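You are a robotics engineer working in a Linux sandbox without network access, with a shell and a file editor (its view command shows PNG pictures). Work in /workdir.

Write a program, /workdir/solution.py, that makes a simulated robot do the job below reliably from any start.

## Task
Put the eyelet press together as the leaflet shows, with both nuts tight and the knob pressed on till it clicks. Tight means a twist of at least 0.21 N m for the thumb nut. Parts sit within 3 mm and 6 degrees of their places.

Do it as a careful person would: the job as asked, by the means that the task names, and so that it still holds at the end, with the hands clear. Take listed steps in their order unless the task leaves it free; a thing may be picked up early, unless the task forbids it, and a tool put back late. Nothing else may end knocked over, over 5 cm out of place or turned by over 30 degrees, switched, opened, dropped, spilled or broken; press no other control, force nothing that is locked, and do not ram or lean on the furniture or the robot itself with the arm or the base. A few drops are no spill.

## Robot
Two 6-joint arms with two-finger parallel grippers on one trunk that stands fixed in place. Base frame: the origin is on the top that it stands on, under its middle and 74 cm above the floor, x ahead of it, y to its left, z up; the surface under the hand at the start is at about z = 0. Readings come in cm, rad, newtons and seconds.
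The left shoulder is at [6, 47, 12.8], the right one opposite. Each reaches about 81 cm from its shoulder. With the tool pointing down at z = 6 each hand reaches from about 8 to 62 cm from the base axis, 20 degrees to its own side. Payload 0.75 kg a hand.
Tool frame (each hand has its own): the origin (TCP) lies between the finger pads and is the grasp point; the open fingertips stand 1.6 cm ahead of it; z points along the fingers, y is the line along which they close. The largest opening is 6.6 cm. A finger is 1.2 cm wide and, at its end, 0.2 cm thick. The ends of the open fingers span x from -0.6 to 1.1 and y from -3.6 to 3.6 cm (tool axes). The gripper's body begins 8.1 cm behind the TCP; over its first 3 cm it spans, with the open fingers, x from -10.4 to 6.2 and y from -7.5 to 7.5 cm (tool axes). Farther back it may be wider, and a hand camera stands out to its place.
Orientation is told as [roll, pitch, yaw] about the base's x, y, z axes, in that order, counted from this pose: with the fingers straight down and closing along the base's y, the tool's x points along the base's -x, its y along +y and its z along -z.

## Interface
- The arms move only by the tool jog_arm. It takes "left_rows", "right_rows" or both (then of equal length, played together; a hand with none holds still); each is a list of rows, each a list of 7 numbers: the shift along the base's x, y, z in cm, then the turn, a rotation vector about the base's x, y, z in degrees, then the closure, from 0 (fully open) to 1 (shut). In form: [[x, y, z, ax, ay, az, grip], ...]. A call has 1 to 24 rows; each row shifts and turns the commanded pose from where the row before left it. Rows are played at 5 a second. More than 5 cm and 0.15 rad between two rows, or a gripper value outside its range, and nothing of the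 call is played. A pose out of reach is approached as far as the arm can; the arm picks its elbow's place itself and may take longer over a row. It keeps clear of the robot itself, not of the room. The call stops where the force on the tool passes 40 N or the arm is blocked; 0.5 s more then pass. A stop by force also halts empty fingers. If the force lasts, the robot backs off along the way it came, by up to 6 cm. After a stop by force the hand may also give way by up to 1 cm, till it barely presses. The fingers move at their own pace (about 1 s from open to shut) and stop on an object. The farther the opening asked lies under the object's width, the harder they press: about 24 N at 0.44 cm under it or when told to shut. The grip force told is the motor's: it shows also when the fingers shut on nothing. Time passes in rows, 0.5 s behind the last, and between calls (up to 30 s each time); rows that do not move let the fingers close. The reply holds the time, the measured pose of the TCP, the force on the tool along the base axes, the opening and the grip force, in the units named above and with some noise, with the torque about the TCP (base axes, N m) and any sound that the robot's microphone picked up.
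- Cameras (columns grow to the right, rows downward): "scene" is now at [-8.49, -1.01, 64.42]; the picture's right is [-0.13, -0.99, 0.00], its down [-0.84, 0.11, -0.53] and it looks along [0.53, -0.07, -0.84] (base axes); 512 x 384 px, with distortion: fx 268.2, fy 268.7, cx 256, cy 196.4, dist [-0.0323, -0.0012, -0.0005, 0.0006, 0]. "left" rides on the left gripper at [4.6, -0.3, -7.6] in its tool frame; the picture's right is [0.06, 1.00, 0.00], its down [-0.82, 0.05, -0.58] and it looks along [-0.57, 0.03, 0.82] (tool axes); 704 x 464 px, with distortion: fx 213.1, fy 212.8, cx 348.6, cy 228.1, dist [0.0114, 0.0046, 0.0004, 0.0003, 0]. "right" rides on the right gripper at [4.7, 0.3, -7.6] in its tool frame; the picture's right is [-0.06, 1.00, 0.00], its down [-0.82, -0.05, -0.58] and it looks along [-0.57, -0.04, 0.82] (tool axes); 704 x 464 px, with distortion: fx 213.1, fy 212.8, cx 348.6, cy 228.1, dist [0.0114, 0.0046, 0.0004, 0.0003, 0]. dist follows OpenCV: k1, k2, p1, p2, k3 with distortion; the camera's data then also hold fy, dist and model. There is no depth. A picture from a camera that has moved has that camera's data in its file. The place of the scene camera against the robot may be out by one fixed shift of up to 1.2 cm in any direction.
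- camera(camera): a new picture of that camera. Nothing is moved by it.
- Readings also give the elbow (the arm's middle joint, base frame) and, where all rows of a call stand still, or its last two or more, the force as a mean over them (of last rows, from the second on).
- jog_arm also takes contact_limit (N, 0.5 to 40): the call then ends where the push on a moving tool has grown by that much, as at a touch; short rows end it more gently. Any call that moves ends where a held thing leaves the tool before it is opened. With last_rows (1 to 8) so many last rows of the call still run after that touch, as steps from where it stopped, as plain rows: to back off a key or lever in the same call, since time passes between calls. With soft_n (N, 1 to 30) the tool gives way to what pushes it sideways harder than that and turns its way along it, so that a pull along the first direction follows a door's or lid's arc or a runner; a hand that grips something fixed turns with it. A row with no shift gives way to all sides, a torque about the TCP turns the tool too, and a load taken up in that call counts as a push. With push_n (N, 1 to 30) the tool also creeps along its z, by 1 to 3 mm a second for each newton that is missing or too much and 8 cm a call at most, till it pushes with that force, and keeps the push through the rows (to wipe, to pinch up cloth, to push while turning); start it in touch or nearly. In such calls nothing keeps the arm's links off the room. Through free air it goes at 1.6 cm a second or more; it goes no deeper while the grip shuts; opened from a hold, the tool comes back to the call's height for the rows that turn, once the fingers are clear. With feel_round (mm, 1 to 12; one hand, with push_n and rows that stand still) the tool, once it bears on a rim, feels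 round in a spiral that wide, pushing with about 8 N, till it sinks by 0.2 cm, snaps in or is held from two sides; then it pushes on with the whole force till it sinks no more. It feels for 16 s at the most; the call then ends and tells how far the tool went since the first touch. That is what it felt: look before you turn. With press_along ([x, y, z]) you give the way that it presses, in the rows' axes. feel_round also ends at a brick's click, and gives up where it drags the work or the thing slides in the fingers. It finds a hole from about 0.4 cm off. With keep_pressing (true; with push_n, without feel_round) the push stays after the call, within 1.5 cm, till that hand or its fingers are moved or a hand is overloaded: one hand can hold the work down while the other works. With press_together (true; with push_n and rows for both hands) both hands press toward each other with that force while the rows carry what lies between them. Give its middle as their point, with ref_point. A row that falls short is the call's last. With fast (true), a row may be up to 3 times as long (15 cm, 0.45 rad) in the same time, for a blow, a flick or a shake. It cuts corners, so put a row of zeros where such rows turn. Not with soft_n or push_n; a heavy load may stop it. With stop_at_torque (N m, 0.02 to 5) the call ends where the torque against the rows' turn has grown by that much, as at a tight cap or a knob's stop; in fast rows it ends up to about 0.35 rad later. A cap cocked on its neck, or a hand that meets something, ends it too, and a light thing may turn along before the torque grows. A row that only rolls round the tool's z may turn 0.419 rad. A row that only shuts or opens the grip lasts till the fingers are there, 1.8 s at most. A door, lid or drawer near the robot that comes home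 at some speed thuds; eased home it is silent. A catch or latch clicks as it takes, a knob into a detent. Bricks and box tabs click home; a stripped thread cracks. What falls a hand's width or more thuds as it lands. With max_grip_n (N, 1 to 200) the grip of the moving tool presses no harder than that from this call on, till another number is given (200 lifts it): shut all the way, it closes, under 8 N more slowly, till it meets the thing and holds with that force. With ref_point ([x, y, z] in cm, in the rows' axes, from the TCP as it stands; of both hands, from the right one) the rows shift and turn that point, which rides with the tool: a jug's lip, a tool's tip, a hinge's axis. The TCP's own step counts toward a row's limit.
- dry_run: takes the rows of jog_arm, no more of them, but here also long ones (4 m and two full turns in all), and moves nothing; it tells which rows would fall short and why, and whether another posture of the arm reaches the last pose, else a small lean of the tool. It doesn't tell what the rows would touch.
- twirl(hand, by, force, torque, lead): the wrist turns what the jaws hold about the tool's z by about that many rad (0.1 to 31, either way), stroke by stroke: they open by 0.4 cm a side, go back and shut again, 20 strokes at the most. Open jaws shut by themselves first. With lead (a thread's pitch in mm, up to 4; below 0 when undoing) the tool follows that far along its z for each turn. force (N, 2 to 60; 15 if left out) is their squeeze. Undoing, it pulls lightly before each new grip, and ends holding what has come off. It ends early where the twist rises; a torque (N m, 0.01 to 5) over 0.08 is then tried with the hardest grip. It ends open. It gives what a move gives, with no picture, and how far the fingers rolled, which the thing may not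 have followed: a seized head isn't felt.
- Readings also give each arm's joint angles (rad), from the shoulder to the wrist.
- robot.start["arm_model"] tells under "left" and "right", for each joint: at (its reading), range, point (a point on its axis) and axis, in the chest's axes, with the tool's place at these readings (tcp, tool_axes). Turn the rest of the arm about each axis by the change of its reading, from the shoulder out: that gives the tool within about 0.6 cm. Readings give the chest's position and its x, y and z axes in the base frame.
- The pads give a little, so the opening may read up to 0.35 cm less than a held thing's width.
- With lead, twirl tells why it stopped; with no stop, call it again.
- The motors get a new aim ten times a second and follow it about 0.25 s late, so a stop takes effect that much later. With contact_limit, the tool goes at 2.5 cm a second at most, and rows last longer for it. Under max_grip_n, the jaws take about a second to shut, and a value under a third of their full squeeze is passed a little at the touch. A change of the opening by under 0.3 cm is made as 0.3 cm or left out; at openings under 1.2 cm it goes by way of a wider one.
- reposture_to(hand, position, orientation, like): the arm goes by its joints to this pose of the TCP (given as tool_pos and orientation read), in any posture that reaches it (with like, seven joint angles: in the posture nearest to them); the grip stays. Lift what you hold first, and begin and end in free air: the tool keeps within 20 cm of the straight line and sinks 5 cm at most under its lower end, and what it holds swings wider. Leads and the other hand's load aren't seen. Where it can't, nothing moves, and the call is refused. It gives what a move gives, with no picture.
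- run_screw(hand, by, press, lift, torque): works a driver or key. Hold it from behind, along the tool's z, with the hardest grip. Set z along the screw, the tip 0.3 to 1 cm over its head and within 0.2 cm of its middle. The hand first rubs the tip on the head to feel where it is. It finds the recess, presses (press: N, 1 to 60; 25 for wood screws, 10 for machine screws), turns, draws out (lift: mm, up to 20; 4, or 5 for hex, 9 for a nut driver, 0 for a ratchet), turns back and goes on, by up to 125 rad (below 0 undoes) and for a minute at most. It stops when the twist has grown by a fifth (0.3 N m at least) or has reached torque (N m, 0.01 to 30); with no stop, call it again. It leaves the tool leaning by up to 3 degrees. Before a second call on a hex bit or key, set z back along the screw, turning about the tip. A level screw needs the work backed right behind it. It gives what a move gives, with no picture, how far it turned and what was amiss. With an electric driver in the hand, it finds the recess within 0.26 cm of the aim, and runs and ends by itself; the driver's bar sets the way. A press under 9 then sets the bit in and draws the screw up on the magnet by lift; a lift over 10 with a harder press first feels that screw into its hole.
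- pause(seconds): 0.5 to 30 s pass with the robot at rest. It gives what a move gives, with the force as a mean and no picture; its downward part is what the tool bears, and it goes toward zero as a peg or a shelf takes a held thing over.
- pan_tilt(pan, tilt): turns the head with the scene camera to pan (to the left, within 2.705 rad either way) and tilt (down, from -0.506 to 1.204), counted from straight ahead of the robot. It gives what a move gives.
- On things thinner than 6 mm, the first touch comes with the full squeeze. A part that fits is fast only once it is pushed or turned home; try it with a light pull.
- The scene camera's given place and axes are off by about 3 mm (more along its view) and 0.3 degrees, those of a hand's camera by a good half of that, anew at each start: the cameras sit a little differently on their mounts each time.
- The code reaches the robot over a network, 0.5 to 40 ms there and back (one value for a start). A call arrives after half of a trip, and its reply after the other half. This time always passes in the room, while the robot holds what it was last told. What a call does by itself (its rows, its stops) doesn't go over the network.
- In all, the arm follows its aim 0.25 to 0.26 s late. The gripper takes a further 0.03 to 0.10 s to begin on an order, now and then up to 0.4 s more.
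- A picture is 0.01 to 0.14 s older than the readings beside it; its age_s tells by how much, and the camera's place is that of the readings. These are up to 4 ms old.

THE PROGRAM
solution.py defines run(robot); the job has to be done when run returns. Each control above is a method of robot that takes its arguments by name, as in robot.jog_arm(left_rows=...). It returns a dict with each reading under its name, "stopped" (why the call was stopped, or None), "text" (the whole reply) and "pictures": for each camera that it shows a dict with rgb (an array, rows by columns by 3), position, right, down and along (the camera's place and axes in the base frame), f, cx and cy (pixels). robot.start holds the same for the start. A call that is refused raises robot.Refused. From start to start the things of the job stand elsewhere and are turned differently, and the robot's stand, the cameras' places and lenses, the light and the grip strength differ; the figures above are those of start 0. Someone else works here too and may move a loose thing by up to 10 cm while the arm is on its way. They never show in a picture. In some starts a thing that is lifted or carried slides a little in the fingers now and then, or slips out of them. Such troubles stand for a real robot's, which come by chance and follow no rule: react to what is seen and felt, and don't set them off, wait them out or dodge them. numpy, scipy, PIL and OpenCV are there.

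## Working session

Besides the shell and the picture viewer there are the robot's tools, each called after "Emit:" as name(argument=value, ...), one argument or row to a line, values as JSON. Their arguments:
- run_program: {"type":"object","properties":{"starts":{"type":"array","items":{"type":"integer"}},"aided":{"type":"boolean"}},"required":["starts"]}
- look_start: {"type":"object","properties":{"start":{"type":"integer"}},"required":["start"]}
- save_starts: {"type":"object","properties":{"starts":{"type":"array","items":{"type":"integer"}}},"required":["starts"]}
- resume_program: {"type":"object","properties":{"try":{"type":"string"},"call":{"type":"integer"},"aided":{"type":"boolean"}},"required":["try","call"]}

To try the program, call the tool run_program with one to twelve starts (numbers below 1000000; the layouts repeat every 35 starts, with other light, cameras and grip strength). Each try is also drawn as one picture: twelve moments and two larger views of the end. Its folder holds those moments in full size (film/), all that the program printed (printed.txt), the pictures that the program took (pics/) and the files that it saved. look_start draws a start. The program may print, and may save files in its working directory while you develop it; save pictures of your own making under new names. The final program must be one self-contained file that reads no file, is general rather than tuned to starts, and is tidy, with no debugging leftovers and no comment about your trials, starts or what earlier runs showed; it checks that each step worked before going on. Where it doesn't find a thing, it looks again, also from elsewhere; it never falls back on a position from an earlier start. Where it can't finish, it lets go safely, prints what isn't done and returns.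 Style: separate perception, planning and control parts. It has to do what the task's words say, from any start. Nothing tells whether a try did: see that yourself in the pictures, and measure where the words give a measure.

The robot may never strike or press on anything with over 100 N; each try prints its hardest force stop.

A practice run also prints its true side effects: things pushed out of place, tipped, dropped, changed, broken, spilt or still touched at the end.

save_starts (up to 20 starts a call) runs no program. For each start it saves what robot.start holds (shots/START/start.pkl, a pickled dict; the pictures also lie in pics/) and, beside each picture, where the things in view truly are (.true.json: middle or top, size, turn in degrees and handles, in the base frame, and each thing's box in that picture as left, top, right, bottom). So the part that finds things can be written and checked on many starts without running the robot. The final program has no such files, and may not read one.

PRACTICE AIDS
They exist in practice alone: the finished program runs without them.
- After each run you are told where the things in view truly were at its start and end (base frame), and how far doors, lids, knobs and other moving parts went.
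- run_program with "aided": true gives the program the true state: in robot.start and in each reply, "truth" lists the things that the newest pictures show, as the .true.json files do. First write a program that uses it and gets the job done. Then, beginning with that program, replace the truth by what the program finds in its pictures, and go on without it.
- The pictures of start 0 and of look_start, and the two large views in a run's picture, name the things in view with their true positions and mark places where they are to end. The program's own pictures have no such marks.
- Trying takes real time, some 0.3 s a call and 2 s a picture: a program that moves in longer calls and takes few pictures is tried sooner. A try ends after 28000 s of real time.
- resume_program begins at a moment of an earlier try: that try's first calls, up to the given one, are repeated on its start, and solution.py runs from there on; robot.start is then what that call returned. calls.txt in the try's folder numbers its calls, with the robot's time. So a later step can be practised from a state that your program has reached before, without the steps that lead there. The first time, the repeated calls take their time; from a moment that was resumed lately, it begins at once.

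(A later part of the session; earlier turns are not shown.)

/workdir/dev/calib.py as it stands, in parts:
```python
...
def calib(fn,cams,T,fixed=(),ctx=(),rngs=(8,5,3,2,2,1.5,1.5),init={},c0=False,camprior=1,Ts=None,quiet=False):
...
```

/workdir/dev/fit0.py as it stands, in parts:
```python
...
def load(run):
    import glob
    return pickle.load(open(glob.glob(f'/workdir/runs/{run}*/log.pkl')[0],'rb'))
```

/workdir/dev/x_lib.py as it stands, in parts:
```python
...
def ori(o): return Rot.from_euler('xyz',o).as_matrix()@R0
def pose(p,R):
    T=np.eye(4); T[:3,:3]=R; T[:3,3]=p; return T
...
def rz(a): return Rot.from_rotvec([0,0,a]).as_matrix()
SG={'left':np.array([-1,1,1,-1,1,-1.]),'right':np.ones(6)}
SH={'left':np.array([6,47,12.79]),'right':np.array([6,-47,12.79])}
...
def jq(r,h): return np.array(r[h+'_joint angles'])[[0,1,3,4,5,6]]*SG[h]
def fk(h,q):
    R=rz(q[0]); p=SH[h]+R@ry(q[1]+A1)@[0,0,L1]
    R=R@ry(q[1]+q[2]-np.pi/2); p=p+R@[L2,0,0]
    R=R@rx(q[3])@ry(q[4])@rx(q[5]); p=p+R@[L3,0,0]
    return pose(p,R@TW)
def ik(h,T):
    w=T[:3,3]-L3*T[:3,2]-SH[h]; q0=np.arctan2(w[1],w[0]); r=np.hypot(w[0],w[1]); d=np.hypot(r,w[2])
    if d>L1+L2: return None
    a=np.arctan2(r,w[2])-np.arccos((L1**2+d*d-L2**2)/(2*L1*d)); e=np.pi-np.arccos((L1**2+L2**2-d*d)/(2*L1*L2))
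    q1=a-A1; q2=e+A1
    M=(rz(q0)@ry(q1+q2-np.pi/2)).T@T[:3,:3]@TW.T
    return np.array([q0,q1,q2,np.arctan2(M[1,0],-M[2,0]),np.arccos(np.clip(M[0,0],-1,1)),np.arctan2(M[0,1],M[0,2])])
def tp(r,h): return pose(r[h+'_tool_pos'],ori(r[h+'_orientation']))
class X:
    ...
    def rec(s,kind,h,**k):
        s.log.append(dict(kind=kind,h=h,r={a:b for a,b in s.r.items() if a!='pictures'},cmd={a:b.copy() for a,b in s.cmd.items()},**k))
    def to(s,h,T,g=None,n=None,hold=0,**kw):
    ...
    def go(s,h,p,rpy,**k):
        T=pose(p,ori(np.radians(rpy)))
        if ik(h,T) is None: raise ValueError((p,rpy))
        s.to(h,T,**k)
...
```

```bash
cd /workdir && head -32 runs/009_start0/printed.txt
```

```text
arrive 4.1 cmd [0. 0. 0.] meas [-1.4  8.7 -6.6] [14.  3.  2.] q [  3. -17.  44.   3. -11.  -1.] [-1.2, 4.5, -1.6]
zero 4.8 cmd [0. 0. 0.] meas [-1.   7.9 -6.5] [13.  2.  2.] q [  3. -15.  40.   5. -11.  -1.] [-1.8, 3.9, -2.1]
zero 5.5 cmd [0. 0. 0.] meas [-1.   7.8 -6.4] [13.  2.  2.] q [  1. -15.  40.   5. -11.  -1.] [-1.2, 4.3, -1.6]
zero 6.2 cmd [0. 0. 0.] meas [-1.   7.6 -6.2] [13.  2.  2.] q [  1. -15.  38.   5. -11.  -1.] [-1.0, 3.7, -1.1]
zero 7.0 cmd [0. 0. 0.] meas [-1.   7.5 -6.1] [11.  1.  2.] q [  1. -15.  38.   5. -11.  -1.] [-1.1, 3.6, -1.8]
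zero10 9.5 cmd [0. 0. 0.] meas [-1.1  7.1 -5.9] [11.  1.  2.] q [  1. -15.  37.   5. -11.  -2.] [-0.9, 3.6, -1.2]
zero10 12.0 cmd [0. 0. 0.] meas [-1.2  6.8 -5.6] [9. 0. 2.] q [  1. -13.  37.   5. -11.  -2.] [-0.9, 3.9, -0.8]
pause 14.6 cmd [0. 0. 0.] meas [-1.2  6.4 -5.3] [9. 0. 2.] q [  1. -13.  35.   5. -11.  -2.] [-0.9, 2.6, -1.0]
pause 17.1 cmd [0. 0. 0.] meas [-1.2  6.1 -5.2] [ 9. -0.  2.] q [  1. -13.  35.   5. -11.  -2.] [0.6, 2.4, -0.2]
ax0 17.8 cmd [1. 0. 0.] meas [-1.   5.6 -6. ] [9. 0. 2.] q [  0. -10.  31.   5. -11.  -2.] [-0.9, 4.6, -2.0]
ax0 18.5 cmd [2. 0. 0.] meas [-0.6  4.2 -5.7] [9. 0. 2.] q [  0.  -6.  26.   5. -10.  -2.] [-1.9, 3.0, -1.3]
ax0 19.2 cmd [3. 0. 0.] meas [-0.2  3.3 -4.5] [10.  1.  0.] q [ 1. -3. 17.  3. -4.  1.] [-1.9, 4.7, -2.2]
ax0 20.0 cmd [4. 0. 0.] meas [-0.2  3.1 -4.8] [ 9.  0. -2.] q [ 1. -1. 17.  3. -4.  1.] [-2.0, 3.4, -1.2]
ax0 20.7 cmd [5. 0. 0.] meas [ 0.6  2.4 -5.8] [11.  1. -3.] q [ 3.  2. 14.  1. -4.  6.] [-1.5, 4.0, -1.3]
ax0 21.4 cmd [4. 0. 0.] meas [ 1.1  2.5 -5.7] [11.  1. -3.] q [ 3.  4. 12.  1. -4.  6.] [-1.5, 4.0, -2.5]
ax0 22.1 cmd [3. 0. 0.] meas [ 1.1  2.4 -5.6] [11.  1. -3.] q [ 3.  4. 12.  1. -4.  6.] [-1.0, 2.3, -1.1]
ax0 22.9 cmd [2. 0. 0.] meas [ 1.1  2.3 -5.5] [11.  1. -3.] q [ 3.  4. 12.  1. -4.  6.] [-1.3, 2.9, -1.1]
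ax0 23.6 cmd [1. 0. 0.] meas [ 1.4  2.4 -5.2] [11.  1.  0.] q [ 3.  4. 12.  3. -4.  3.] [-0.7, 2.0, 0.2]
ax0 24.3 cmd [0. 0. 0.] meas [ 1.5  2.4 -5.2] [11.  1.  2.] q [ 3.  4. 12.  3. -4.  1.] [0.7, 0.7, -0.7]
ax0 25.1 cmd [-1.  0.  0.] meas [ 1.5  2.3 -5.1] [11.  1.  3.] q [ 3.  4. 12.  5. -4. -1.] [1.1, 0.0, -0.8]
ax0 25.8 cmd [-2.  0.  0.] meas [ 0.4  1.8 -5.4] [11.  1.  3.] q [ 0.  4. 12.  5. -4. -4.] [1.0, -0.2, 0.0]
ax0 26.5 cmd [-3.  0.  0.] meas [-0.5  1.6 -5.1] [9. 0. 4.] q [-2.  4. 12.  6. -4. -8.] [1.6, -1.8, 0.8]
ax0 27.2 cmd [-4.  0.  0.] meas [-1.3  1.4 -5.2] [9. 0. 4.] q [-4.  2. 12.  8. -4. -9.] [0.9, -2.8, 1.0]
ax0 27.9 cmd [-5.  0.  0.] meas [-1.9  1.  -5.4] [9. 0. 2.] q [ -6.   2.  12.   8.  -4. -11.] [1.1, -2.7, 0.9]
ax0 28.7 cmd [-4.  0.  0.] meas [-1.9  0.9 -5.4] [9. 0. 2.] q [ -6.   2.  12.   8.  -4. -11.] [1.2, -3.0, 0.5]
ax0 29.4 cmd [-3.  0.  0.] meas [-2.   1.  -5.5] [9. 0. 2.] q [ -6.   2.  12.   8.  -4. -11.] [1.7, -1.1, 1.3]
ax0 30.1 cmd [-2.  0.  0.] meas [-2.   1.  -5.5] [9. 0. 2.] q [ -7.   2.  12.   8.  -4. -11.] [0.2, -0.1, 0.4]
ax0 30.9 cmd [-1.  0.  0.] meas [-2.1  1.  -5.5] [9. 0. 2.] q [ -7.   2.  12.   8.  -4. -11.] [-1.0, 0.4, -0.2]
ax0 31.6 cmd [0. 0. 0.] meas [-2.3  1.  -5.5] [11.  1.  0.] q [-7.  2. 12.  8. -4. -9.] [-1.5, 1.8, -1.3]
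ax1 32.3 cmd [0. 1. 0.] meas [-2.3  1.  -5.5] [11.  1.  0.] q [-6.  2. 12.  6. -4. -9.] [0.1, -1.1, -0.2]
ax1 33.0 cmd [0. 2. 0.] meas [-2.3  1.  -5.5] [11.  1.  0.] q [-6.  2. 12.  6. -4. -8.] [0.8, -1.5, 0.4]
ax1 33.8 cmd [0. 3. 0.] meas [-2.4  1.  -5.5] [11.  1. -2.] q [-6.  2. 12.  6. -4. -6.] [1.2, -3.0, 0.5]
```

```bash
cd /workdir && cat > dev/x4.py <<'E'
def main(x):
    rng=np.random.default_rng(int(abs(x.r['right_tool_pos'][0])*100))
    def both(Q,prof,**tag):
        rows={}
        for h in SG:
            q0=ik(h,x.cmd[h]); out=[]
            for f in prof:
                T=fk(h,q0+(Q[h]-q0)*f); A=x.cmd[h]
                out.append([float(v) for v in [*(T-A)[:3,3],*np.degrees(Rot.from_matrix(T[:3,:3]@A[:3,:3].T).as_rotvec()),0]]); x.cmd[h]=T
            rows[h+'_rows']=out
        x.r=x.robot.jog_arm(**rows)
        if x.r['stopped']: print(x.r['stopped'])
        x.rec('move',None,**tag)
    for k,(r,z,p) in enumerate([(35,25,0),(50,22,-10),(45,28,-45),(25,22,0)]):
        Q={h:ik(h,pose(SH[h]*[1,1,0]+rz(a)@[r,0,z],ori([0,np.radians(p),a]))) for h,a in(('left',-0.7),('right',0.7))}
        both(Q,np.linspace(0,1,13)[1:],t='go',k=k)
        for rep in range(4):
            d={h:rng.choice([-1,1],6) for h in SG} if rep%2==0 else {h:-d[h] for h in SG}
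            Q={h:Q[h]+d[h]*0.06 for h in SG}; both(Q,[.3,.6,.8,.9,.95,1] if rep<2 else [.5,1],t='slow' if rep<2 else 'fast',k=k,d=d)
            for st in (0.003,0.003,0.003,0.008):
                Q={h:Q[h]+d[h]*st for h in SG}; both(Q,[1],t='st',k=k,d=d)
E
cat dev/x_lib.py dev/x4.py > solution.py
```

```text
(no output)
```

Emit:
run_program(
  starts=[0,1,4],
  aided=true,
)

```text
start 0: the program ran to its end; ended at 81 s after 84 calls; force stops 0; side effects: none; picture: runs/010_start0/film.png
truly, at the start (base frame, cm): bottom die middle [27.0, 13.0, 5.2], turned -90.0 degrees; edge guide middle [15.3, 32.3, 1.8], turned -54.0 degrees; return spring middle [21.7, 14.9, 3.2], turned 108.0 degrees; return spring middle [8.5, 18.6, 2.3], turned 45.0 degrees; ram bar middle [41.3, 28.5, 1.7], turned -64.0 degrees; top die middle [30.9, 33.9, 3.2], turned 144.0 degrees; press head middle [27.9, -40.6, 4.0], turned 79.0 degrees; plunger middle [29.8, 28.9, 3.4], turned 144.0 degrees; cam lever middle [36.1, -3.3, 5.5], turned 162.0 degrees; pivot pin middle [28.6, -29.0, 3.1], turned -92.0 degrees; thumb nut middle [15.4, -26.5, 1.7], turned 1.0 degrees; thumb nut middle [7.7, -24.0, 0.8], turned -30.0 degrees; lever knob middle [7.1, -31.8, 1.8], turned 28.0 degrees; packing card middle [52.5, 74.8, 6.4], turned 0.0 degrees; roll of pouch cloth middle [50.4, -75.0, 4.2], turned -180.0 degrees; packing card middle [52.5, 78.4, 6.4], turned 0.0 degrees
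truly, at the end (base frame, cm): bottom die middle [27.0, 13.0, 5.2], turned -90.0 degrees; edge guide middle [15.3, 32.3, 1.8], turned -54.0 degrees; return spring middle [21.7, 14.9, 3.2], turned 108.0 degrees; return spring middle [8.5, 18.6, 2.3], turned 45.0 degrees; ram bar middle [41.3, 28.5, 1.7], turned -64.0 degrees; top die middle [30.9, 33.9, 3.2], turned 144.0 degrees; press head middle [27.9, -40.6, 4.0], turned 79.0 degrees; plunger middle [29.8, 28.9, 3.4], turned 144.0 degrees; cam lever middle [36.1, -3.3, 5.5], turned 162.0 degrees; pivot pin middle [28.6, -29.0, 3.1], turned -92.0 degrees; thumb nut middle [15.4, -26.5, 1.7], turned 1.0 degrees; thumb nut middle [7.7, -24.0, 0.8], turned -30.0 degrees; lever knob middle [7.1, -31.8, 1.8], turned 28.0 degrees; press bed middle [24.0, -3.0, 8.3], turned -90.0 degrees; press kit board middle [29.0, -3.0, 2.5], turned -90.0 degrees; press leaflet middle [57.7, -7.1, 13.3], turned -92.0 degrees

start 1: the program ran to its end; ended at 81 s after 84 calls; force stops 0; side effects: none; picture: runs/010_start1/film.png
truly, at the start (base frame, cm): bottom die middle [32.0, 8.0, 5.2], turned -90.0 degrees; edge guide middle [16.2, 27.4, 1.5], turned 123.0 degrees; return spring middle [12.5, 10.1, 2.3], turned 159.0 degrees; return spring middle [29.3, 33.2, 1.1], turned 179.0 degrees; ram bar middle [38.0, 27.3, 1.7], turned 99.0 degrees; top die middle [45.1, 14.5, 3.2], turned 84.0 degrees; press head middle [40.5, -43.2, 4.0], turned 175.0 degrees; plunger middle [49.4, 14.6, 3.4], turned 22.0 degrees; cam lever middle [43.8, 5.8, 5.5], turned -107.0 degrees; pivot pin middle [33.6, -34.0, 3.1], turned -92.0 degrees; thumb nut middle [6.1, -20.0, 0.8], turned -120.0 degrees; thumb nut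 middle [25.1, -32.7, 1.7], turned 6.0 degrees; lever knob middle [13.3, -34.4, 1.8], turned 30.0 degrees; packing card middle [57.5, 69.8, 6.4], turned 0.0 degrees; packing card middle [57.5, 73.4, 6.4], turned 0.0 degrees; packing card middle [57.5, 77.0, 6.4], turned 0.0 degrees
truly, at the end (base frame, cm): bottom die middle [32.0, 8.0, 5.2], turned -90.0 degrees; edge guide middle [16.2, 27.4, 1.5], turned 123.0 degrees; return spring middle [12.5, 10.1, 2.3], turned 159.0 degrees; return spring middle [29.3, 33.2, 1.1], turned 179.0 degrees; ram bar middle [38.0, 27.3, 1.7], turned 99.0 degrees; top die middle [45.1, 14.5, 3.2], turned 84.0 degrees; press head middle [40.5, -43.2, 4.0], turned 175.0 degrees; plunger middle [49.4, 14.6, 3.4], turned 22.0 degrees; cam lever middle [43.8, 5.8, 5.5], turned -107.0 degrees; pivot pin middle [33.6, -34.0, 3.1], turned -92.0 degrees; thumb nut middle [6.1, -20.0, 0.8], turned -120.0 degrees; thumb nut middle [25.1, -32.7, 1.7], turned 6.0 degrees; lever knob middle [13.3, -34.4, 1.8], turned 30.0 degrees; press bed middle [29.0, -8.0, 8.3], turned -90.0 degrees; press kit board middle [34.0, -8.0, 2.5], turned -90.0 degrees

start 4: the program ran to its end; ended at 81 s after 84 calls; force stops 0; side effects: none; picture: runs/010_start4/film.png
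truly, at the start (base frame, cm): bottom die middle [27.0, 13.0, 5.2], turned -90.0 degrees; edge guide middle [15.4, 31.0, 1.8], turned 61.0 degrees; return spring middle [22.0, 14.2, 3.2], turned -136.0 degrees; return spring middle [9.5, 14.3, 2.3], turned 109.0 degrees; ram bar middle [31.2, 31.6, 1.7], turned 176.0 degrees; top die middle [39.2, 25.2, 3.2], turned -109.0 degrees; press head middle [43.9, -33.0, 4.0], turned -41.0 degrees; plunger middle [48.3, 21.3, 0.9], turned -91.0 degrees; cam lever middle [44.4, -14.3, 5.5], turned -6.0 degrees; pivot pin middle [28.6, -29.0, 3.1], turned -92.0 degrees; thumb nut middle [2.1, -16.7, 0.8], turned 92.0 degrees; thumb nut middle [14.0, -9.4, 1.7], turned 30.0 degrees; lever knob middle [14.4, -31.8, 2.7], turned 47.0 degrees; packing card middle [52.5, 74.8, 6.4], turned 0.0 degrees; packing card middle [52.5, 78.4, 6.4], turned 0.0 degrees; packing card middle [52.5, 82.0, 6.4], turned 0.0 degrees
truly, at the end (base frame, cm): bottom die middle [27.0, 13.0, 5.2], turned -90.0 degrees; edge guide middle [15.4, 31.0, 1.8], turned 61.0 degrees; return spring middle [22.0, 14.2, 3.2], turned -136.0 degrees; return spring middle [9.5, 14.3, 2.3], turned 109.0 degrees; ram bar middle [31.2, 31.6, 1.7], turned 176.0 degrees; top die middle [39.2, 25.2, 3.2], turned -109.0 degrees; press head middle [43.9, -33.0, 4.0], turned -41.0 degrees; plunger middle [48.3, 21.3, 0.9], turned -91.0 degrees; cam lever middle [44.4, -14.3, 5.5], turned -6.0 degrees; pivot pin middle [28.6, -29.0, 3.1], turned -92.0 degrees; thumb nut middle [2.1, -16.7, 0.8], turned 92.0 degrees; thumb nut middle [14.0, -9.4, 1.7], turned 30.0 degrees; lever knob middle [14.4, -31.8, 2.7], turned 47.0 degrees; press bed middle [24.0, -3.0, 8.3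], turned -90.0 degrees; press kit board middle [29.0, -3.0, 2.5], turned -90.0 degrees
```

```bash
ls /workdir/runs
```

```text
002_start1
004_start0
005_start0
006_start0
007_start0
008_start0
009_start0
010_start0
010_start1
010_start4
```

```bash
cd /workdir && cat > dev/t6.py <<'E'
exec(open('/workdir/dev/x_lib.py').read());exec(open('/workdir/dev/calib.py').read())
np.set_printoptions(suppress=True,linewidth=200,precision=1)
for s in (0,1,4):
  log=load(f'010_start{s}')
  for h in SG:
    for k in range(4):
        es=[e for e in log if e.get('k')==k and e['t']!='go']
        lag=np.array([ik(h,e['cmd'][h])-ik(h,tp(e['r'],h)) for e in es])*1e3; d=np.array([e['d'][h] for e in es])
        c=lag.mean(0); w=((lag-c)*d); print(s,h,k,'centre',c,'w',w.mean(0),'sd',w.std(0),'byphase q1',w.reshape(4,5,6).mean(0)[:,1],'q2',w.reshape(4,5,6).mean(0)[:,2])
        if s==0 and k==1: print(w.T.round(0).astype(int))
E
python3 dev/t6.py
```

```text
0 left 0 centre [-0.6 -3.  -3.3  0.6  1.3 -1.4] w [6.8 9.1 5.6 2.3 0.5 4.2] sd [1.8 3.  2.6 2.  3.3 2.1] byphase q1 [10.3 10.3  8.5  8.7  7.9] q2 [6.2 4.6 6.1 7.7 3.6]
0 left 1 centre [ -0.   -4.6 -17.2   0.1  11.    0.9] w [ 4.7 13.7  8.9  2.   1.   4.8] sd [1.7 3.8 5.4 2.2 4.2 2.1] byphase q1 [13.6 12.3 14.5 14.5 13.3] q2 [11.4 10.6  7.3  6.2  9.3]
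[[ 6  7  5  1  7  4  3  5  6  7  1  4  5  8  4  3  6  4  5  5]
 [ 8  9 10 12 11 18 15 16 14 14 11  8 11 12 17 17 17 21 21 11]
 [ 4  4  6  8  9 17 11 15 13 13 14 18 10  6 10 10  9 -2 -3  6]
 [ 2  2  4  7  0  2  6  2 -1 -1  4  2  1  4  2  4  1 -1 -1  2]
 [-2 -2  0  3  6  8  2  6  6  4 -6 -6 -1 -3  1 -4 -2  4  7  0]
 [ 6  5  6  8  5  8  9  4  3  2  3  6  5  1  4  6  2  4  6  4]]
0 left 2 centre [ -0.7  -3.1 -11.9   0.3   7.5  -0. ] w [4.9 9.2 8.6 2.6 2.4 4.8] sd [2.4 2.2 2.8 4.8 3.4 4.8] byphase q1 [9.9 8.6 9.7 8.6 9.1] q2 [9.3 8.8 8.9 8.1 8.1]
0 left 3 centre [ 0.2  3.3 -0.7  0.  -1.2  0.8] w [6.  8.5 9.  2.8 2.7 1.7] sd [3.3 2.1 2.  2.7 2.2 3.6] byphase q1 [ 9.9 10.1  7.5  7.8  7.4] q2 [9.3 8.6 9.5 9.9 7.8]
0 right 0 centre [ 0.5 -3.4 -4.9  0.7  3.   1. ] w [7.6 8.8 7.5 4.1 3.6 3.3] sd [3.4 2.  3.2 2.6 3.1 3.9] byphase q1 [10.3  8.1  7.9  9.1  8.4] q2 [ 4.8  6.4  7.7  7.9 10.9]
0 right 1 centre [  2.5  -9.  -10.8   0.2   7.6   2.9] w [ 6.1 11.9  7.   2.9  3.1  4.1] sd [1.8 2.9 3.2 2.  3.3 3. ] byphase q1 [11.2 11.4 12.6 11.1 13.4] q2 [6.8 6.  7.4 6.4 8.5]
[[ 8  6  6  9  8  6  7  5  5  8  5  6  6  6  7  1  4  6  6  7]
 [ 7 10  9  7 14  9 11 12 12 15 11 11 13 15  9 17 14 16 10 15]
 [ 5  8  4  2 10  3  4  7  9 12  5  5  9 11  5 14  7 10  3  7]
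 [ 5  1  2  3  7  3  3  1  0  5  1  3  6  3  7  1  2  4  1  3]
 [ 6  3  5  8 -1  6  7  5  3 -2  7 -3  1  0  7  2  4  0  4  1]
 [ 1  0  3 -1  5  8  6  7  5  1  3  1  5  4  1  8  9  6  2  9]]
0 right 2 centre [ -1.5  -5.5 -11.7   3.5   8.1  -3.9] w [ 5.8  8.4  7.8  2.9 -0.7  1.7] sd [2.1 2.7 2.4 4.9 3.6 5.2] byphase q1 [ 7.7  6.8  8.9  7.6 10.8] q2 [9.5 8.3 6.1 8.5 6.5]
0 right 3 centre [ 0.1  2.5 -2.9 -1.5  0.9  0.7] w [ 7.3  8.4 10.7  3.4  3.5  3.4] sd [2.5 1.7 2.5 2.  2.5 2.8] byphase q1 [ 8.7  7.8 10.   8.2  7.4] q2 [11.9 11.3 11.6  9.9  9. ]
1 left 0 centre [ 0.7 -4.1 -1.8 -0.7  1.3  1.2] w [4.2 8.9 8.3 4.3 2.2 2.3] sd [1.7 1.7 2.4 2.5 2.5 2.2] byphase q1 [9.1 8.5 8.7 9.4 8.9] q2 [8.3 9.4 9.  7.7 7.1]
1 left 1 centre [ 1.3 -9.  -9.8 -1.9  7.6  1.4] w [ 5.3 13.   4.6  2.8 -0.2  4.6] sd [1.6 2.  3.6 2.5 2.3 2.3] byphase q1 [12.9 12.3 12.8 12.5 14.6] q2 [5.8 5.4 4.4 3.7 3.7]
1 left 2 centre [ -1.9  -1.9 -13.    6.5   8.4  -4.6] w [ 3.7  9.4  7.3  4.9  2.7 -0.5] sd [2.3 1.9 2.4 4.  2.3 5.2] byphase q1 [ 9.3 10.   9.3  8.5  9.9] q2 [8.7 7.2 7.1 6.9 6.5]
1 left 3 centre [ 1.4  6.2 -3.6 -0.4  0.1  2.3] w [4.9 5.8 8.8 3.2 2.9 5. ] sd [1.9 2.6 2.  2.3 2.2 2.3] byphase q1 [6.5 6.5 5.3 6.  4.8] q2 [9.4 9.1 8.3 9.2 7.9]
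1 right 0 centre [ 1.1  0.5 -4.8 -1.3  2.2  0.4] w [ 5.4 11.   3.3  2.4 -1.   4.5] sd [1.2 1.9 2.8 1.8 2.7 1.7] byphase q1 [10.6 11.9  9.7 10.9 11.9] q2 [4.  2.  4.1 3.2 3.4]
1 right 1 centre [  1.4  -3.9 -19.7  -3.4  12.6   0. ] w [ 4.9 13.6  9.8  2.   4.8  5.2] sd [2.2 3.2 5.  2.7 4.  2.1] byphase q1 [15.4 13.3 13.6 10.8 14.9] q2 [12.5  9.9  9.7  6.  10.8]
1 right 2 centre [  0.3  -2.4 -15.   -3.5  11.2   2.8] w [4.3 9.2 6.9 5.1 3.3 3.4] sd [1.9 2.  4.5 4.2 3.3 4.6] byphase q1 [9.5 9.7 8.4 9.3 9. ] q2 [10.9  7.3  5.8  4.1  6.6]
1 right 3 centre [-3.6  6.2 -3.2 -0.5 -1.7 -3.3] w [4.2 5.1 7.7 2.7 0.7 6.8] sd [1.6 1.9 1.3 2.2 1.8 2. ] byphase q1 [5.  3.3 5.1 4.7 7.4] q2 [6.9 7.9 7.5 7.8 8.2]
4 left 0 centre [-1.4 -1.6 -2.   1.9  0.3 -1.1] w [ 5.7 11.   4.7  3.2 -0.6  2.7] sd [2.2 2.  1.9 2.4 1.9 3.5] byphase q1 [10.9 11.1 12.7 10.9  9.5] q2 [5.6 5.4 3.1 3.3 6.1]
4 left 1 centre [ 0.9 -9.6 -9.  -0.1  5.6  3.2] w [ 6.2 12.3  6.8  2.1  3.   5. ] sd [1.7 2.2 4.2 1.9 3.8 2.1] byphase q1 [14.6 10.7 13.1 11.8 11.4] q2 [10.4  4.4  7.   6.8  5.6]
4 left 2 centre [ 1.3 -4.1 -7.3 -0.8  2.8  2.3] w [ 7.4 10.1  6.7  3.8  1.4 -0.4] sd [2.2 2.  2.4 4.4 3.1 4.1] byphase q1 [ 9.7 10.2 10.6 10.1 10.1] q2 [8.7 5.3 6.  5.7 7.9]
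4 left 3 centre [ 3.1  2.8  2.7 -0.1 -4.9  3.9] w [5.6 6.9 8.6 4.  2.3 1.7] sd [3.3 1.9 1.4 2.  1.7 3. ] byphase q1 [6.7 6.5 7.3 6.1 7.6] q2 [9.3 8.  8.  8.3 9.3]
4 right 0 centre [ 1.  -3.5 -7.7 -3.2  3.3 -0.4] w [6.5 9.4 6.1 2.9 0.6 4.8] sd [1.6 2.5 1.9 1.6 2.8 3.4] byphase q1 [10.   9.3  9.6  7.3 10.8] q2 [6.1 5.5 5.7 6.1 6.9]
4 right 1 centre [  0.7  -9.9 -13.5  -2.2   7.8  -1.9] w [ 5.8 10.8  5.6  3.8  1.7  6.3] sd [1.7 2.3 3.6 2.  3.5 2.9] byphase q1 [11.1  8.3 10.2 12.1 12.4] q2 [4.5 4.8 5.9 6.4 6.3]
4 right 2 centre [  1.6  -6.8 -11.7  -4.4   4.5   2.1] w [4.2 8.9 9.3 3.6 3.  3.1] sd [1.1 1.7 2.7 4.  3.2 4.9] byphase q1 [ 7.9  7.5  9.2  9.6 10.4] q2 [ 8.5  9.6  8.2  8.9 11.3]
4 right 3 centre [ 1.1 -0.2 -3.5 -2.5 -0.4 -2.7] w [5.8 5.1 8.6 3.  1.5 6.8] sd [1.7 1.7 1.6 2.  1.7 2.5] byphase q1 [5.1 6.2 3.6 5.4 5.4] q2 [8.6 9.5 7.5 8.7 9. ]
```

```bash
cd /workdir && cat > dev/t7.py <<'E'
exec(open('/workdir/dev/x_lib.py').read());exec(open('/workdir/dev/calib.py').read())
np.set_printoptions(suppress=True,linewidth=200,precision=2)
def jac(h,q):
    T=fk(h,q); return np.array([gap(T,fk(h,q+1e-4*e))/1e-4 for e in np.eye(6)]).T
for run,h,sel in [('008','left',lambda e:'j' in e),('009','left',lambda e:e['r']['time_s']>4)]+[(f'010_start{s}',h,lambda e:e.get('k')==0) for s in (0,1,4) for h in SG]:
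    es=[e for e in load(run) if e['kind']=='move' and sel(e)]
    lag=np.array([ik(h,e['cmd'][h])-ik(h,tp(e['r'],h)) for e in es])
    tau=np.array([jac(h,jq(e['r'],h)).T@np.r_[np.array(e['r'][h+'_ft_force'])/100,e['r'][h+'_moment']] for e in es])
    print(run,h,'kp',np.array([-np.polyfit(lag[:,j],tau[:,j],1)[0] for j in range(6)]),'corr',np.array([np.corrcoef(lag[:,j],tau[:,j])[0,1] for j in range(6)]),'tau sd',tau.std(0))
E
python3 dev/t7.py
cat > dev/x5.py <<'E'
def main(x):
    np.set_printoptions(suppress=True,linewidth=250,precision=1)
    L='left'
    x.go(L,[24,12,24],[0,-10,-60]); x.go(L,[27,4,19],[0,-10,-60]); G=x.cmd[L].copy()
    q=ik(L,G)
    for a in (-.02,.012,-.006,0): x.to(L,fk(L,q+a*np.array([1,2,2,1,1,1])),n=1,hold=1)
    for j,st,n in ((3,.001,14),(4,.001,14),(0,.001,14),(1,.002,14)):
        T0=tp(x.r,L); out=[]
        for d in [1]*n+[-1]*n:
            q[j]+=d*st; x.to(L,fk(L,q),n=1); out.append(rz(q[0]).T@(tp(x.r,L)-T0)[:3,3]*10)
        print(j); print(np.array(out).T)
E
cat dev/x_lib.py dev/x5.py > solution.py
```

```text
008 left kp [19.81  3.18 61.62  5.18 62.21  4.16] corr [-0.22 -0.04 -0.38 -0.12 -0.44 -0.32] tau sd [0.27 0.5  0.93 0.11 0.63 0.03]
009 left kp [  24.85  -27.31   79.31  -17.13 -118.41    4.99] corr [-0.39  0.58 -0.86  0.29  0.66 -0.61] tau sd [0.24 0.4  1.05 0.09 0.62 0.03]
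010_start0 left kp [ 16.73  35.43 127.51  14.29  93.24   6.59] corr [-0.59 -0.63 -0.83 -0.4  -0.5  -0.68] tau sd [0.2  0.53 1.03 0.11 0.61 0.04]
010_start0 right kp [10.06 59.45 66.48  5.43  8.09  3.77] corr [-0.45 -0.89 -0.89 -0.24 -0.22 -0.5 ] tau sd [0.18 0.6  0.62 0.11 0.17 0.04]
010_start1 left kp [ 15.52  15.22 102.36   7.82  72.15   7.28] corr [-0.33 -0.31 -0.89 -0.26 -0.41 -0.5 ] tau sd [0.22 0.45 1.   0.14 0.58 0.05]
010_start1 right kp [10.89 43.06 73.21  8.94 -4.18  9.29] corr [-0.33 -0.89 -0.61 -0.24  0.06 -0.86] tau sd [0.18 0.53 0.51 0.11 0.19 0.05]
010_start4 left kp [ 35.91  50.94  81.52   5.93 -21.58   6.57] corr [-0.86 -0.93 -0.91 -0.15  0.41 -0.61] tau sd [0.26 0.61 0.47 0.16 0.11 0.05]
010_start4 right kp [20.52 41.86 66.33 -2.31 17.42  5.51] corr [-0.6  -0.83 -0.8   0.05 -0.24 -0.73] tau sd [0.23 0.5  0.54 0.15 0.21 0.05]
```

Emit:
run_program(
  starts=[4],
  aided=true,
)

```text
start 4: the program crashed; ended at 5 s after 4 calls; force stops 0; side effects: none; picture: runs/011_start4/film.png
truly, at the start (base frame, cm): bottom die middle [27.0, 13.0, 5.2], turned -90.0 degrees; edge guide middle [15.4, 31.0, 1.8], turned 61.0 degrees; return spring middle [22.0, 14.2, 3.2], turned -136.0 degrees; return spring middle [9.5, 14.3, 2.3], turned 109.0 degrees; ram bar middle [31.2, 31.6, 1.7], turned 176.0 degrees; top die middle [39.2, 25.2, 3.2], turned -109.0 degrees; press head middle [43.9, -33.0, 4.0], turned -41.0 degrees; plunger middle [48.3, 21.3, 0.9], turned -91.0 degrees; cam lever middle [44.4, -14.3, 5.5], turned -6.0 degrees; pivot pin middle [28.6, -29.0, 3.1], turned -92.0 degrees; thumb nut middle [2.1, -16.7, 0.8], turned 92.0 degrees; thumb nut middle [14.0, -9.4, 1.7], turned 30.0 degrees; lever knob middle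 [14.4, -31.8, 2.7], turned 47.0 degrees; packing card middle [52.5, 74.8, 6.4], turned 0.0 degrees; packing card middle [52.5, 78.4, 6.4], turned 0.0 degrees; packing card middle [52.5, 82.0, 6.4], turned 0.0 degrees
truly, at the end (base frame, cm): bottom die middle [27.0, 13.0, 5.2], turned -90.0 degrees; edge guide middle [15.4, 31.0, 1.8], turned 61.0 degrees; return spring middle [22.0, 14.2, 3.2], turned -136.0 degrees; return spring middle [9.5, 14.3, 2.3], turned 109.0 degrees; ram bar middle [31.2, 31.6, 1.7], turned 176.0 degrees; top die middle [39.2, 25.2, 3.2], turned -109.0 degrees; press head middle [43.9, -33.0, 4.0], turned -41.0 degrees; plunger middle [48.3, 21.3, 0.9], turned -91.0 degrees; cam lever middle [44.4, -14.3, 5.5], turned -6.0 degrees; pivot pin middle [28.6, -29.0, 3.1], turned -92.0 degrees; thumb nut middle [2.1, -16.7, 0.8], turned 92.0 degrees; thumb nut middle [14.0, -9.4, 1.7], turned 30.0 degrees; lever knob middle [14.4, -31.8, 2.7], turned 47.0 degrees; press bed middle [24.0, -3.0, 8.3], turned -90.0 degrees; press kit board middle [29.0, -3.0, 2.5], turned -90.0 degrees; press leaflet middle [57.9, -2.9, 13.3], turned -91.0 degrees
Traceback (most recent call last):
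  File "solution.py", line 52, in run
    try: main(x)
         ~~~~^^^
  File "solution.py", line 59, in main
    for a in (-.02,.012,-.006,0): x.to(L,fk(L,q+a*np.array([1,2,2,1,1,1])),n=1,hold=1)
                                  ~~~~^^^^^^^^^^^^^^^^^^^^^^^^^^^^^^^^^^^^^^^^^^^^^^^^
  File "solution.py", line 40, in to
    s.r=s.robot.jog_arm(**{h+'_rows':rows[i:i+24]},**kw)
        ~~~~~~~~~~~~~~~^^^^^^^^^^^^^^^^^^^^^^^^^^^^^^^^^
Refused: row 1 steps farther than a row can; nothing moved
```

```bash
cd /workdir && sed -i 's/\[1,2,2,1,1,1\])),n=1/[1,2,-2,1,1,1])),n=1/' dev/x5.py && cat dev/x_lib.py dev/x5.py > solution.py
```

```text
(no output)
```

Emit:
run_program(
  starts=[4],
  aided=true,
)

```text
start 4: the program ran to its end; ended at 90 s after 118 calls; force stops 0; side effects: none; picture: runs/012_start4/film.png
truly, at the start (base frame, cm): bottom die middle [27.0, 13.0, 5.2], turned -90.0 degrees; edge guide middle [15.4, 31.0, 1.8], turned 61.0 degrees; return spring middle [22.0, 14.2, 3.2], turned -136.0 degrees; return spring middle [9.5, 14.3, 2.3], turned 109.0 degrees; ram bar middle [31.2, 31.6, 1.7], turned 176.0 degrees; top die middle [39.2, 25.2, 3.2], turned -109.0 degrees; press head middle [43.9, -33.0, 4.0], turned -41.0 degrees; plunger middle [48.3, 21.3, 0.9], turned -91.0 degrees; cam lever middle [44.4, -14.3, 5.5], turned -6.0 degrees; pivot pin middle [28.6, -29.0, 3.1], turned -92.0 degrees; thumb nut middle [2.1, -16.7, 0.8], turned 92.0 degrees; thumb nut middle [14.0, -9.4, 1.7], turned 30.0 degrees; lever knob middle [14.4, -31.8, 2.7], turned 47.0 degrees; packing card middle [52.5, 74.8, 6.4], turned 0.0 degrees; packing card middle [52.5, 78.4, 6.4], turned 0.0 degrees; packing card middle [52.5, 82.0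, 6.4], turned 0.0 degrees
truly, at the end (base frame, cm): bottom die middle [27.0, 13.0, 5.2], turned -90.0 degrees; edge guide middle [15.4, 31.0, 1.8], turned 61.0 degrees; return spring middle [22.0, 14.2, 3.2], turned -136.0 degrees; return spring middle [9.5, 14.3, 2.3], turned 109.0 degrees; ram bar middle [31.2, 31.6, 1.7], turned 176.0 degrees; top die middle [39.2, 25.2, 3.2], turned -109.0 degrees; press head middle [43.9, -33.0, 4.0], turned -41.0 degrees; plunger middle [48.3, 21.3, 0.9], turned -91.0 degrees; cam lever middle [44.4, -14.3, 5.5], turned -6.0 degrees; pivot pin middle [28.6, -29.0, 3.1], turned -92.0 degrees; thumb nut middle [2.1, -16.7, 0.8], turned 92.0 degrees; thumb nut middle [14.0, -9.4, 1.7], turned 30.0 degrees; lever knob middle [14.4, -31.8, 2.7], turned 47.0 degrees; press bed middle [24.0, -3.0, 8.3], turned -90.0 degrees; press kit board middle [29.0, -3.0, 2.5], turned -90.0 degrees; press leaflet middle [57.9, -2.9, 13.3], turned -91.0 degrees
3
[[ 0.   0.   0.  -0.1 -0.1 -0.1 -0.1 -0.2 -0.2 -0.2 -0.2 -0.2 -0.2 -0.2 -0.2 -0.2 -0.2 -0.2 -0.2 -0.3 -0.3 -0.3 -0.4 -1.  -0.9 -0.9 -0.9 -0.7]
 [ 0.   0.   0.   0.6  0.6  0.6  0.6  1.3  1.3  1.3  1.3  1.9  1.9  1.9  1.9  1.9  1.9  1.9  2.   2.   2.   1.8  1.7  1.9  1.9  1.9  1.9  1.5]
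 [ 0.1  0.2  0.2  0.6  0.7  0.7  0.8  0.7  0.7  0.8  0.8  1.   1.1  1.1  1.2  1.2  1.3  1.3  1.4  1.4  1.5  1.5  1.5  1.7  1.8  1.9  2.   2. ]]
4
[[-0.1 -0.  -0.   0.1  0.2  0.1  0.1  0.1 -1.6 -1.6 -1.6 -1.6 -1.4 -1.5 -1.6 -1.6 -1.6 -1.6 -1.7 -1.6 -1.6 -1.6 -1.6 -1.5 -1.7 -1.6  0.4  0.1]
 [-0.7 -0.8 -0.8 -0.8 -0.8 -0.8 -0.8 -0.8 -0.8 -0.9 -0.9 -0.9 -0.9 -0.8 -0.9 -0.9 -0.9 -0.9 -1.  -1.  -1.  -1.  -1.  -1.1 -1.1 -1.  -0.8 -0.9]
 [-0.2 -0.1 -0.1  0.   0.   0.   0.  -0.1  0.   0.   0.   0.   0.1  0.   0.   0.   0.   0.   0.   0.1  0.1  0.1  0.2  0.3  0.3  0.4  0.6  0.6]]
0
[[-0.  -0.   0.   0.   0.1  0.1  0.1  0.1  0.4  0.2  0.2  0.1  0.   0.1  0.1  0.1  0.4  0.4  0.4  0.9  1.2  1.   1.   1.   1.1  1.   1.1  1. ]
 [-0.1 -0.1 -0.1 -0.1 -0.2 -0.2 -0.   0.7  0.6  1.5  1.6  2.2  2.3  2.6  2.7  2.7  2.9  2.9  2.9  3.7  3.8  3.7  3.7  3.7  3.4  3.3  3.1  3.1]
 [ 0.1  0.1  0.2  0.2  0.3  0.3  0.3  0.3  0.5  0.4  0.4  0.4  0.4  0.4  0.5  0.5  0.5  0.5  0.5  0.7  0.6  0.6  0.6  0.6  0.6  0.5  0.5  0.4]]
1
[[-0.9 -0.9 -0.6 -0.3  0.5 -1.  -0.7 -0.2  0.1  0.3 -0.1  0.1 -0.1  0.2  0.3 -0.2 -0.8 -0.5 -0.5 -1.   0.3  0.3  0.1 -0.2 -0.7  0.4  0.3 -0.2]
 [-1.2 -1.4 -1.5 -1.5 -1.5 -2.2 -2.2 -2.1 -2.1 -2.1 -2.4 -2.1 -1.8 -1.9 -1.7 -1.8 -2.1 -2.1 -2.1 -2.2 -2.1 -2.1 -2.1 -1.9 -2.  -2.1 -2.1 -2.2]
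 [-0.2 -0.2  0.   0.  -0.1 -2.9 -2.9 -3.2 -3.2 -3.3 -5.8 -7.  -7.5 -8.  -8.3 -8.4 -8.4 -8.4 -8.3 -8.3 -8.2 -8.1 -8.1 -8.3 -8.2 -7.7 -7.6 -7.1]]
```

```bash
cd /workdir && cat > dev/t8.py <<'E'
exec(open('/workdir/dev/x_lib.py').read());exec(open('/workdir/dev/calib.py').read())
np.set_printoptions(suppress=True,linewidth=250,precision=0)
h='left'; es=[e for e in load('012') if e['kind']=='move'][-112:]; q0=ik(h,es[27]['cmd'][h])
for k in range(4):
    E=es[28*k:28*k+28]; print(k); print((np.array([jq(e['r'],h)-q0 for e in E]).T*1e3).round().astype(int))
    if k==3: print((np.array([rz(q0[0]).T@gap(fk(h,q0),tp(e['r'],h))[3:] for e in E]).T*1e3).round().astype(int))
E
python3 dev/t8.py
```

```text
0
[[ 0  0  0  0  0  0  0  0  0  0  0  0  0  0  0  0  0  0  0  0  0  0  0  0  0  0  0  0]
 [ 9  9  7  7  7  7  7  7  7  7  7  7  7  7  7  7  7  7  7  7  7  7  7  7  7  7  5  5]
 [11 11 11 11 11 11 11 11 11 11 11 11 11 11 11 11 11 11 11 11 11 11 11  9  9  9  9  9]
 [-1 -1 -1  3  3  3  3  6  6  6  6 10 10 10 10 10 10 10 10 10 10 10 10  8  8  8  8  6]
 [-7 -7 -7 -5 -5 -5 -5 -5 -5 -5 -5 -5 -5 -5 -5 -5 -5 -5 -5 -5 -5 -5 -5 -1 -1 -1 -1 -1]
 [-3 -3 -3 -3 -3 -3 -3 -3 -3 -3 -3 -3 -3 -3 -3 -3 -3 -3 -3 -1 -1 -3 -3 -3 -3 -3 -3 -3]]
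1
[[ 0  0  0  0  0  0  0  0  0  0  0  0  0  0  0  0  0  0  0  0  0 -2 -2 -2 -2 -2 -2 -2]
 [ 5  5  5  5  5  5  5  5  5  5  5  5  5  5  5  5  5  5  5  3  3  3  3  3  3  5  3  3]
 [ 9  9  9  9  9  9  9  9  9  9  9  9  9 11 11 11 11 11 11 11 11 11 11 11  9  9  9  9]
 [ 4  4  4  4  4  4  4  4  4  3  3  3  3  3  3  3  3  3  3  3  3  3  3  3  3  3  3  3]
 [-1 -1 -1 -1 -1 -1 -3 -3  6  6  6  6  4  4  4  4  4  4  4  4  4  4  4  4  6  6 -5 -3]
 [-3 -3 -3 -3 -3 -3 -3 -3 -3 -3 -3 -3 -3 -3 -3 -3 -3 -3 -3 -3 -3 -3 -3 -3 -3 -3 -3 -3]]
2
[[-2 -2 -2  0  0  0  0  1  1  3  3  5  5  7  7  7  7  7  7  7  7  7  7  7  7  7  5  5]
 [ 5  5  5  5  5  5  5  5  5  5  5  5  5  5  5  5  5  5  5  5  3  3  3  3  3  3  3  3]
 [ 9  9  9  9  7  7  7  7  7  7  7  7  7  7  7  7  7  7  7  7  9  9  9  9  9  9  9  9]
 [ 3  3  1  1  1  1  1  1  1  1  1 -1 -1 -1 -1 -1 -1 -1 -1  3  3  3  3  4  3  3  3  3]
 [-3 -3 -3 -3 -1 -3 -3 -3 -3 -3 -3 -3 -3 -3 -3 -3 -3 -3 -3 -7 -7 -7 -7 -7 -7 -8 -8 -8]
 [-3 -3 -1 -1  1  1  1  1  1  1  1  1  1  1  1  1  1  1 -1 -1 -1 -1 -1 -3 -3 -3 -3 -3]]
3
[[  3   3   3   3   3   3   3   3   3   1   1   1   1   1   1   1   1   1   1   1   1   1   1   1   1   1   1   1]
 [  3   3   3   3   3   9   9  10  10  10  16  17  19  19  19  21  21  21  21  21  21  21  21  21  19  19  19  19]
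 [  9   9   9   9  11  11  11  11  11  11  11  11  11  11  11  11  11  11  11  11  11  11  11  11   9   9   9   9]
 [  3   3   3   3   3  -1  -1  -1  -1  -1  -1  -1   1   1   1   3   3   1   1   1   3   3   3   3   3   3   3   3]
 [ -3  -3  -7  -8 -12  -3  -5  -5  -8 -10  -7  -7  -7  -7  -8  -5  -1  -1  -1   0  -7  -7  -5  -3   0  -7  -5  -3]
 [ -3  -3  -3  -3  -3   1   1   1   1   1   1   1   1  -1  -1  -1  -1  -1  -1  -1  -1  -1  -1  -1  -1  -1  -1  -1]]
[[ 1  1  1  2  2 -1 -1 -1 -1 -1 -1  0  2  2  2  1  2  2  2  1  2  2  2  2  2  2  2  2]
 [11 11  8  6  2 15 13 13 12 11 19 21 23 23 23 27 30 28 28 32 25 23 25 27 31 23 23 25]
 [ 6  6  6  6  6  2  2  2  1  1  2  3  0  3  3  2  3  3  3  2  3  3  3  3  3  2  2  2]]
```

```bash
cd /workdir && cat > dev/x5.py <<'E'
def main(x):
    np.set_printoptions(suppress=True,linewidth=250,precision=1)
    L='left'
    def path(qs):
        out=[]
        for q in qs:
            T=fk(L,q); A=x.cmd[L]
            out.append([float(v) for v in [*(T-A)[:3,3],*np.degrees(Rot.from_matrix(T[:3,:3]@A[:3,:3].T).as_rotvec()),0]]); x.cmd[L]=T
        x.r=x.robot.jog_arm(left_rows=out); x.rec('move',L)
    x.go(L,[24,12,24],[0,-10,-60]); x.go(L,[27,4,19],[0,-10,-60]); G=x.cmd[L].copy()
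    q=ik(L,G); q0=q.copy(); e5=np.eye(6)[5]
    for a in (-.02,.012,-.006,0): x.to(L,fk(L,q+a*np.array([1,2,-2,1,1,1])),n=1,hold=1)
    for mode in (0,1):
      for j,st,n in ((3,.0015,10),(4,.0015,10),(1,.002,10)):
        T0=tp(x.r,L); out=[]
        for i,d in enumerate([1]*n+[-1]*n):
            q[j]+=d*st
            path([q+e5*0.006*(-1)**i] if mode==0 else [q+e5*0.05,q])
            out.append(np.r_[rz(q[0]).T@(tp(x.r,L)-T0)[:3,3]*10,((jq(x.r,L)-q0)*1e3).round()])
        print(mode,j); print(np.array(out).T[:3]); print(np.array(out).T[3:8].astype(int))
E
cat dev/x_lib.py dev/x5.py > solution.py
```

```text
(no output)
```

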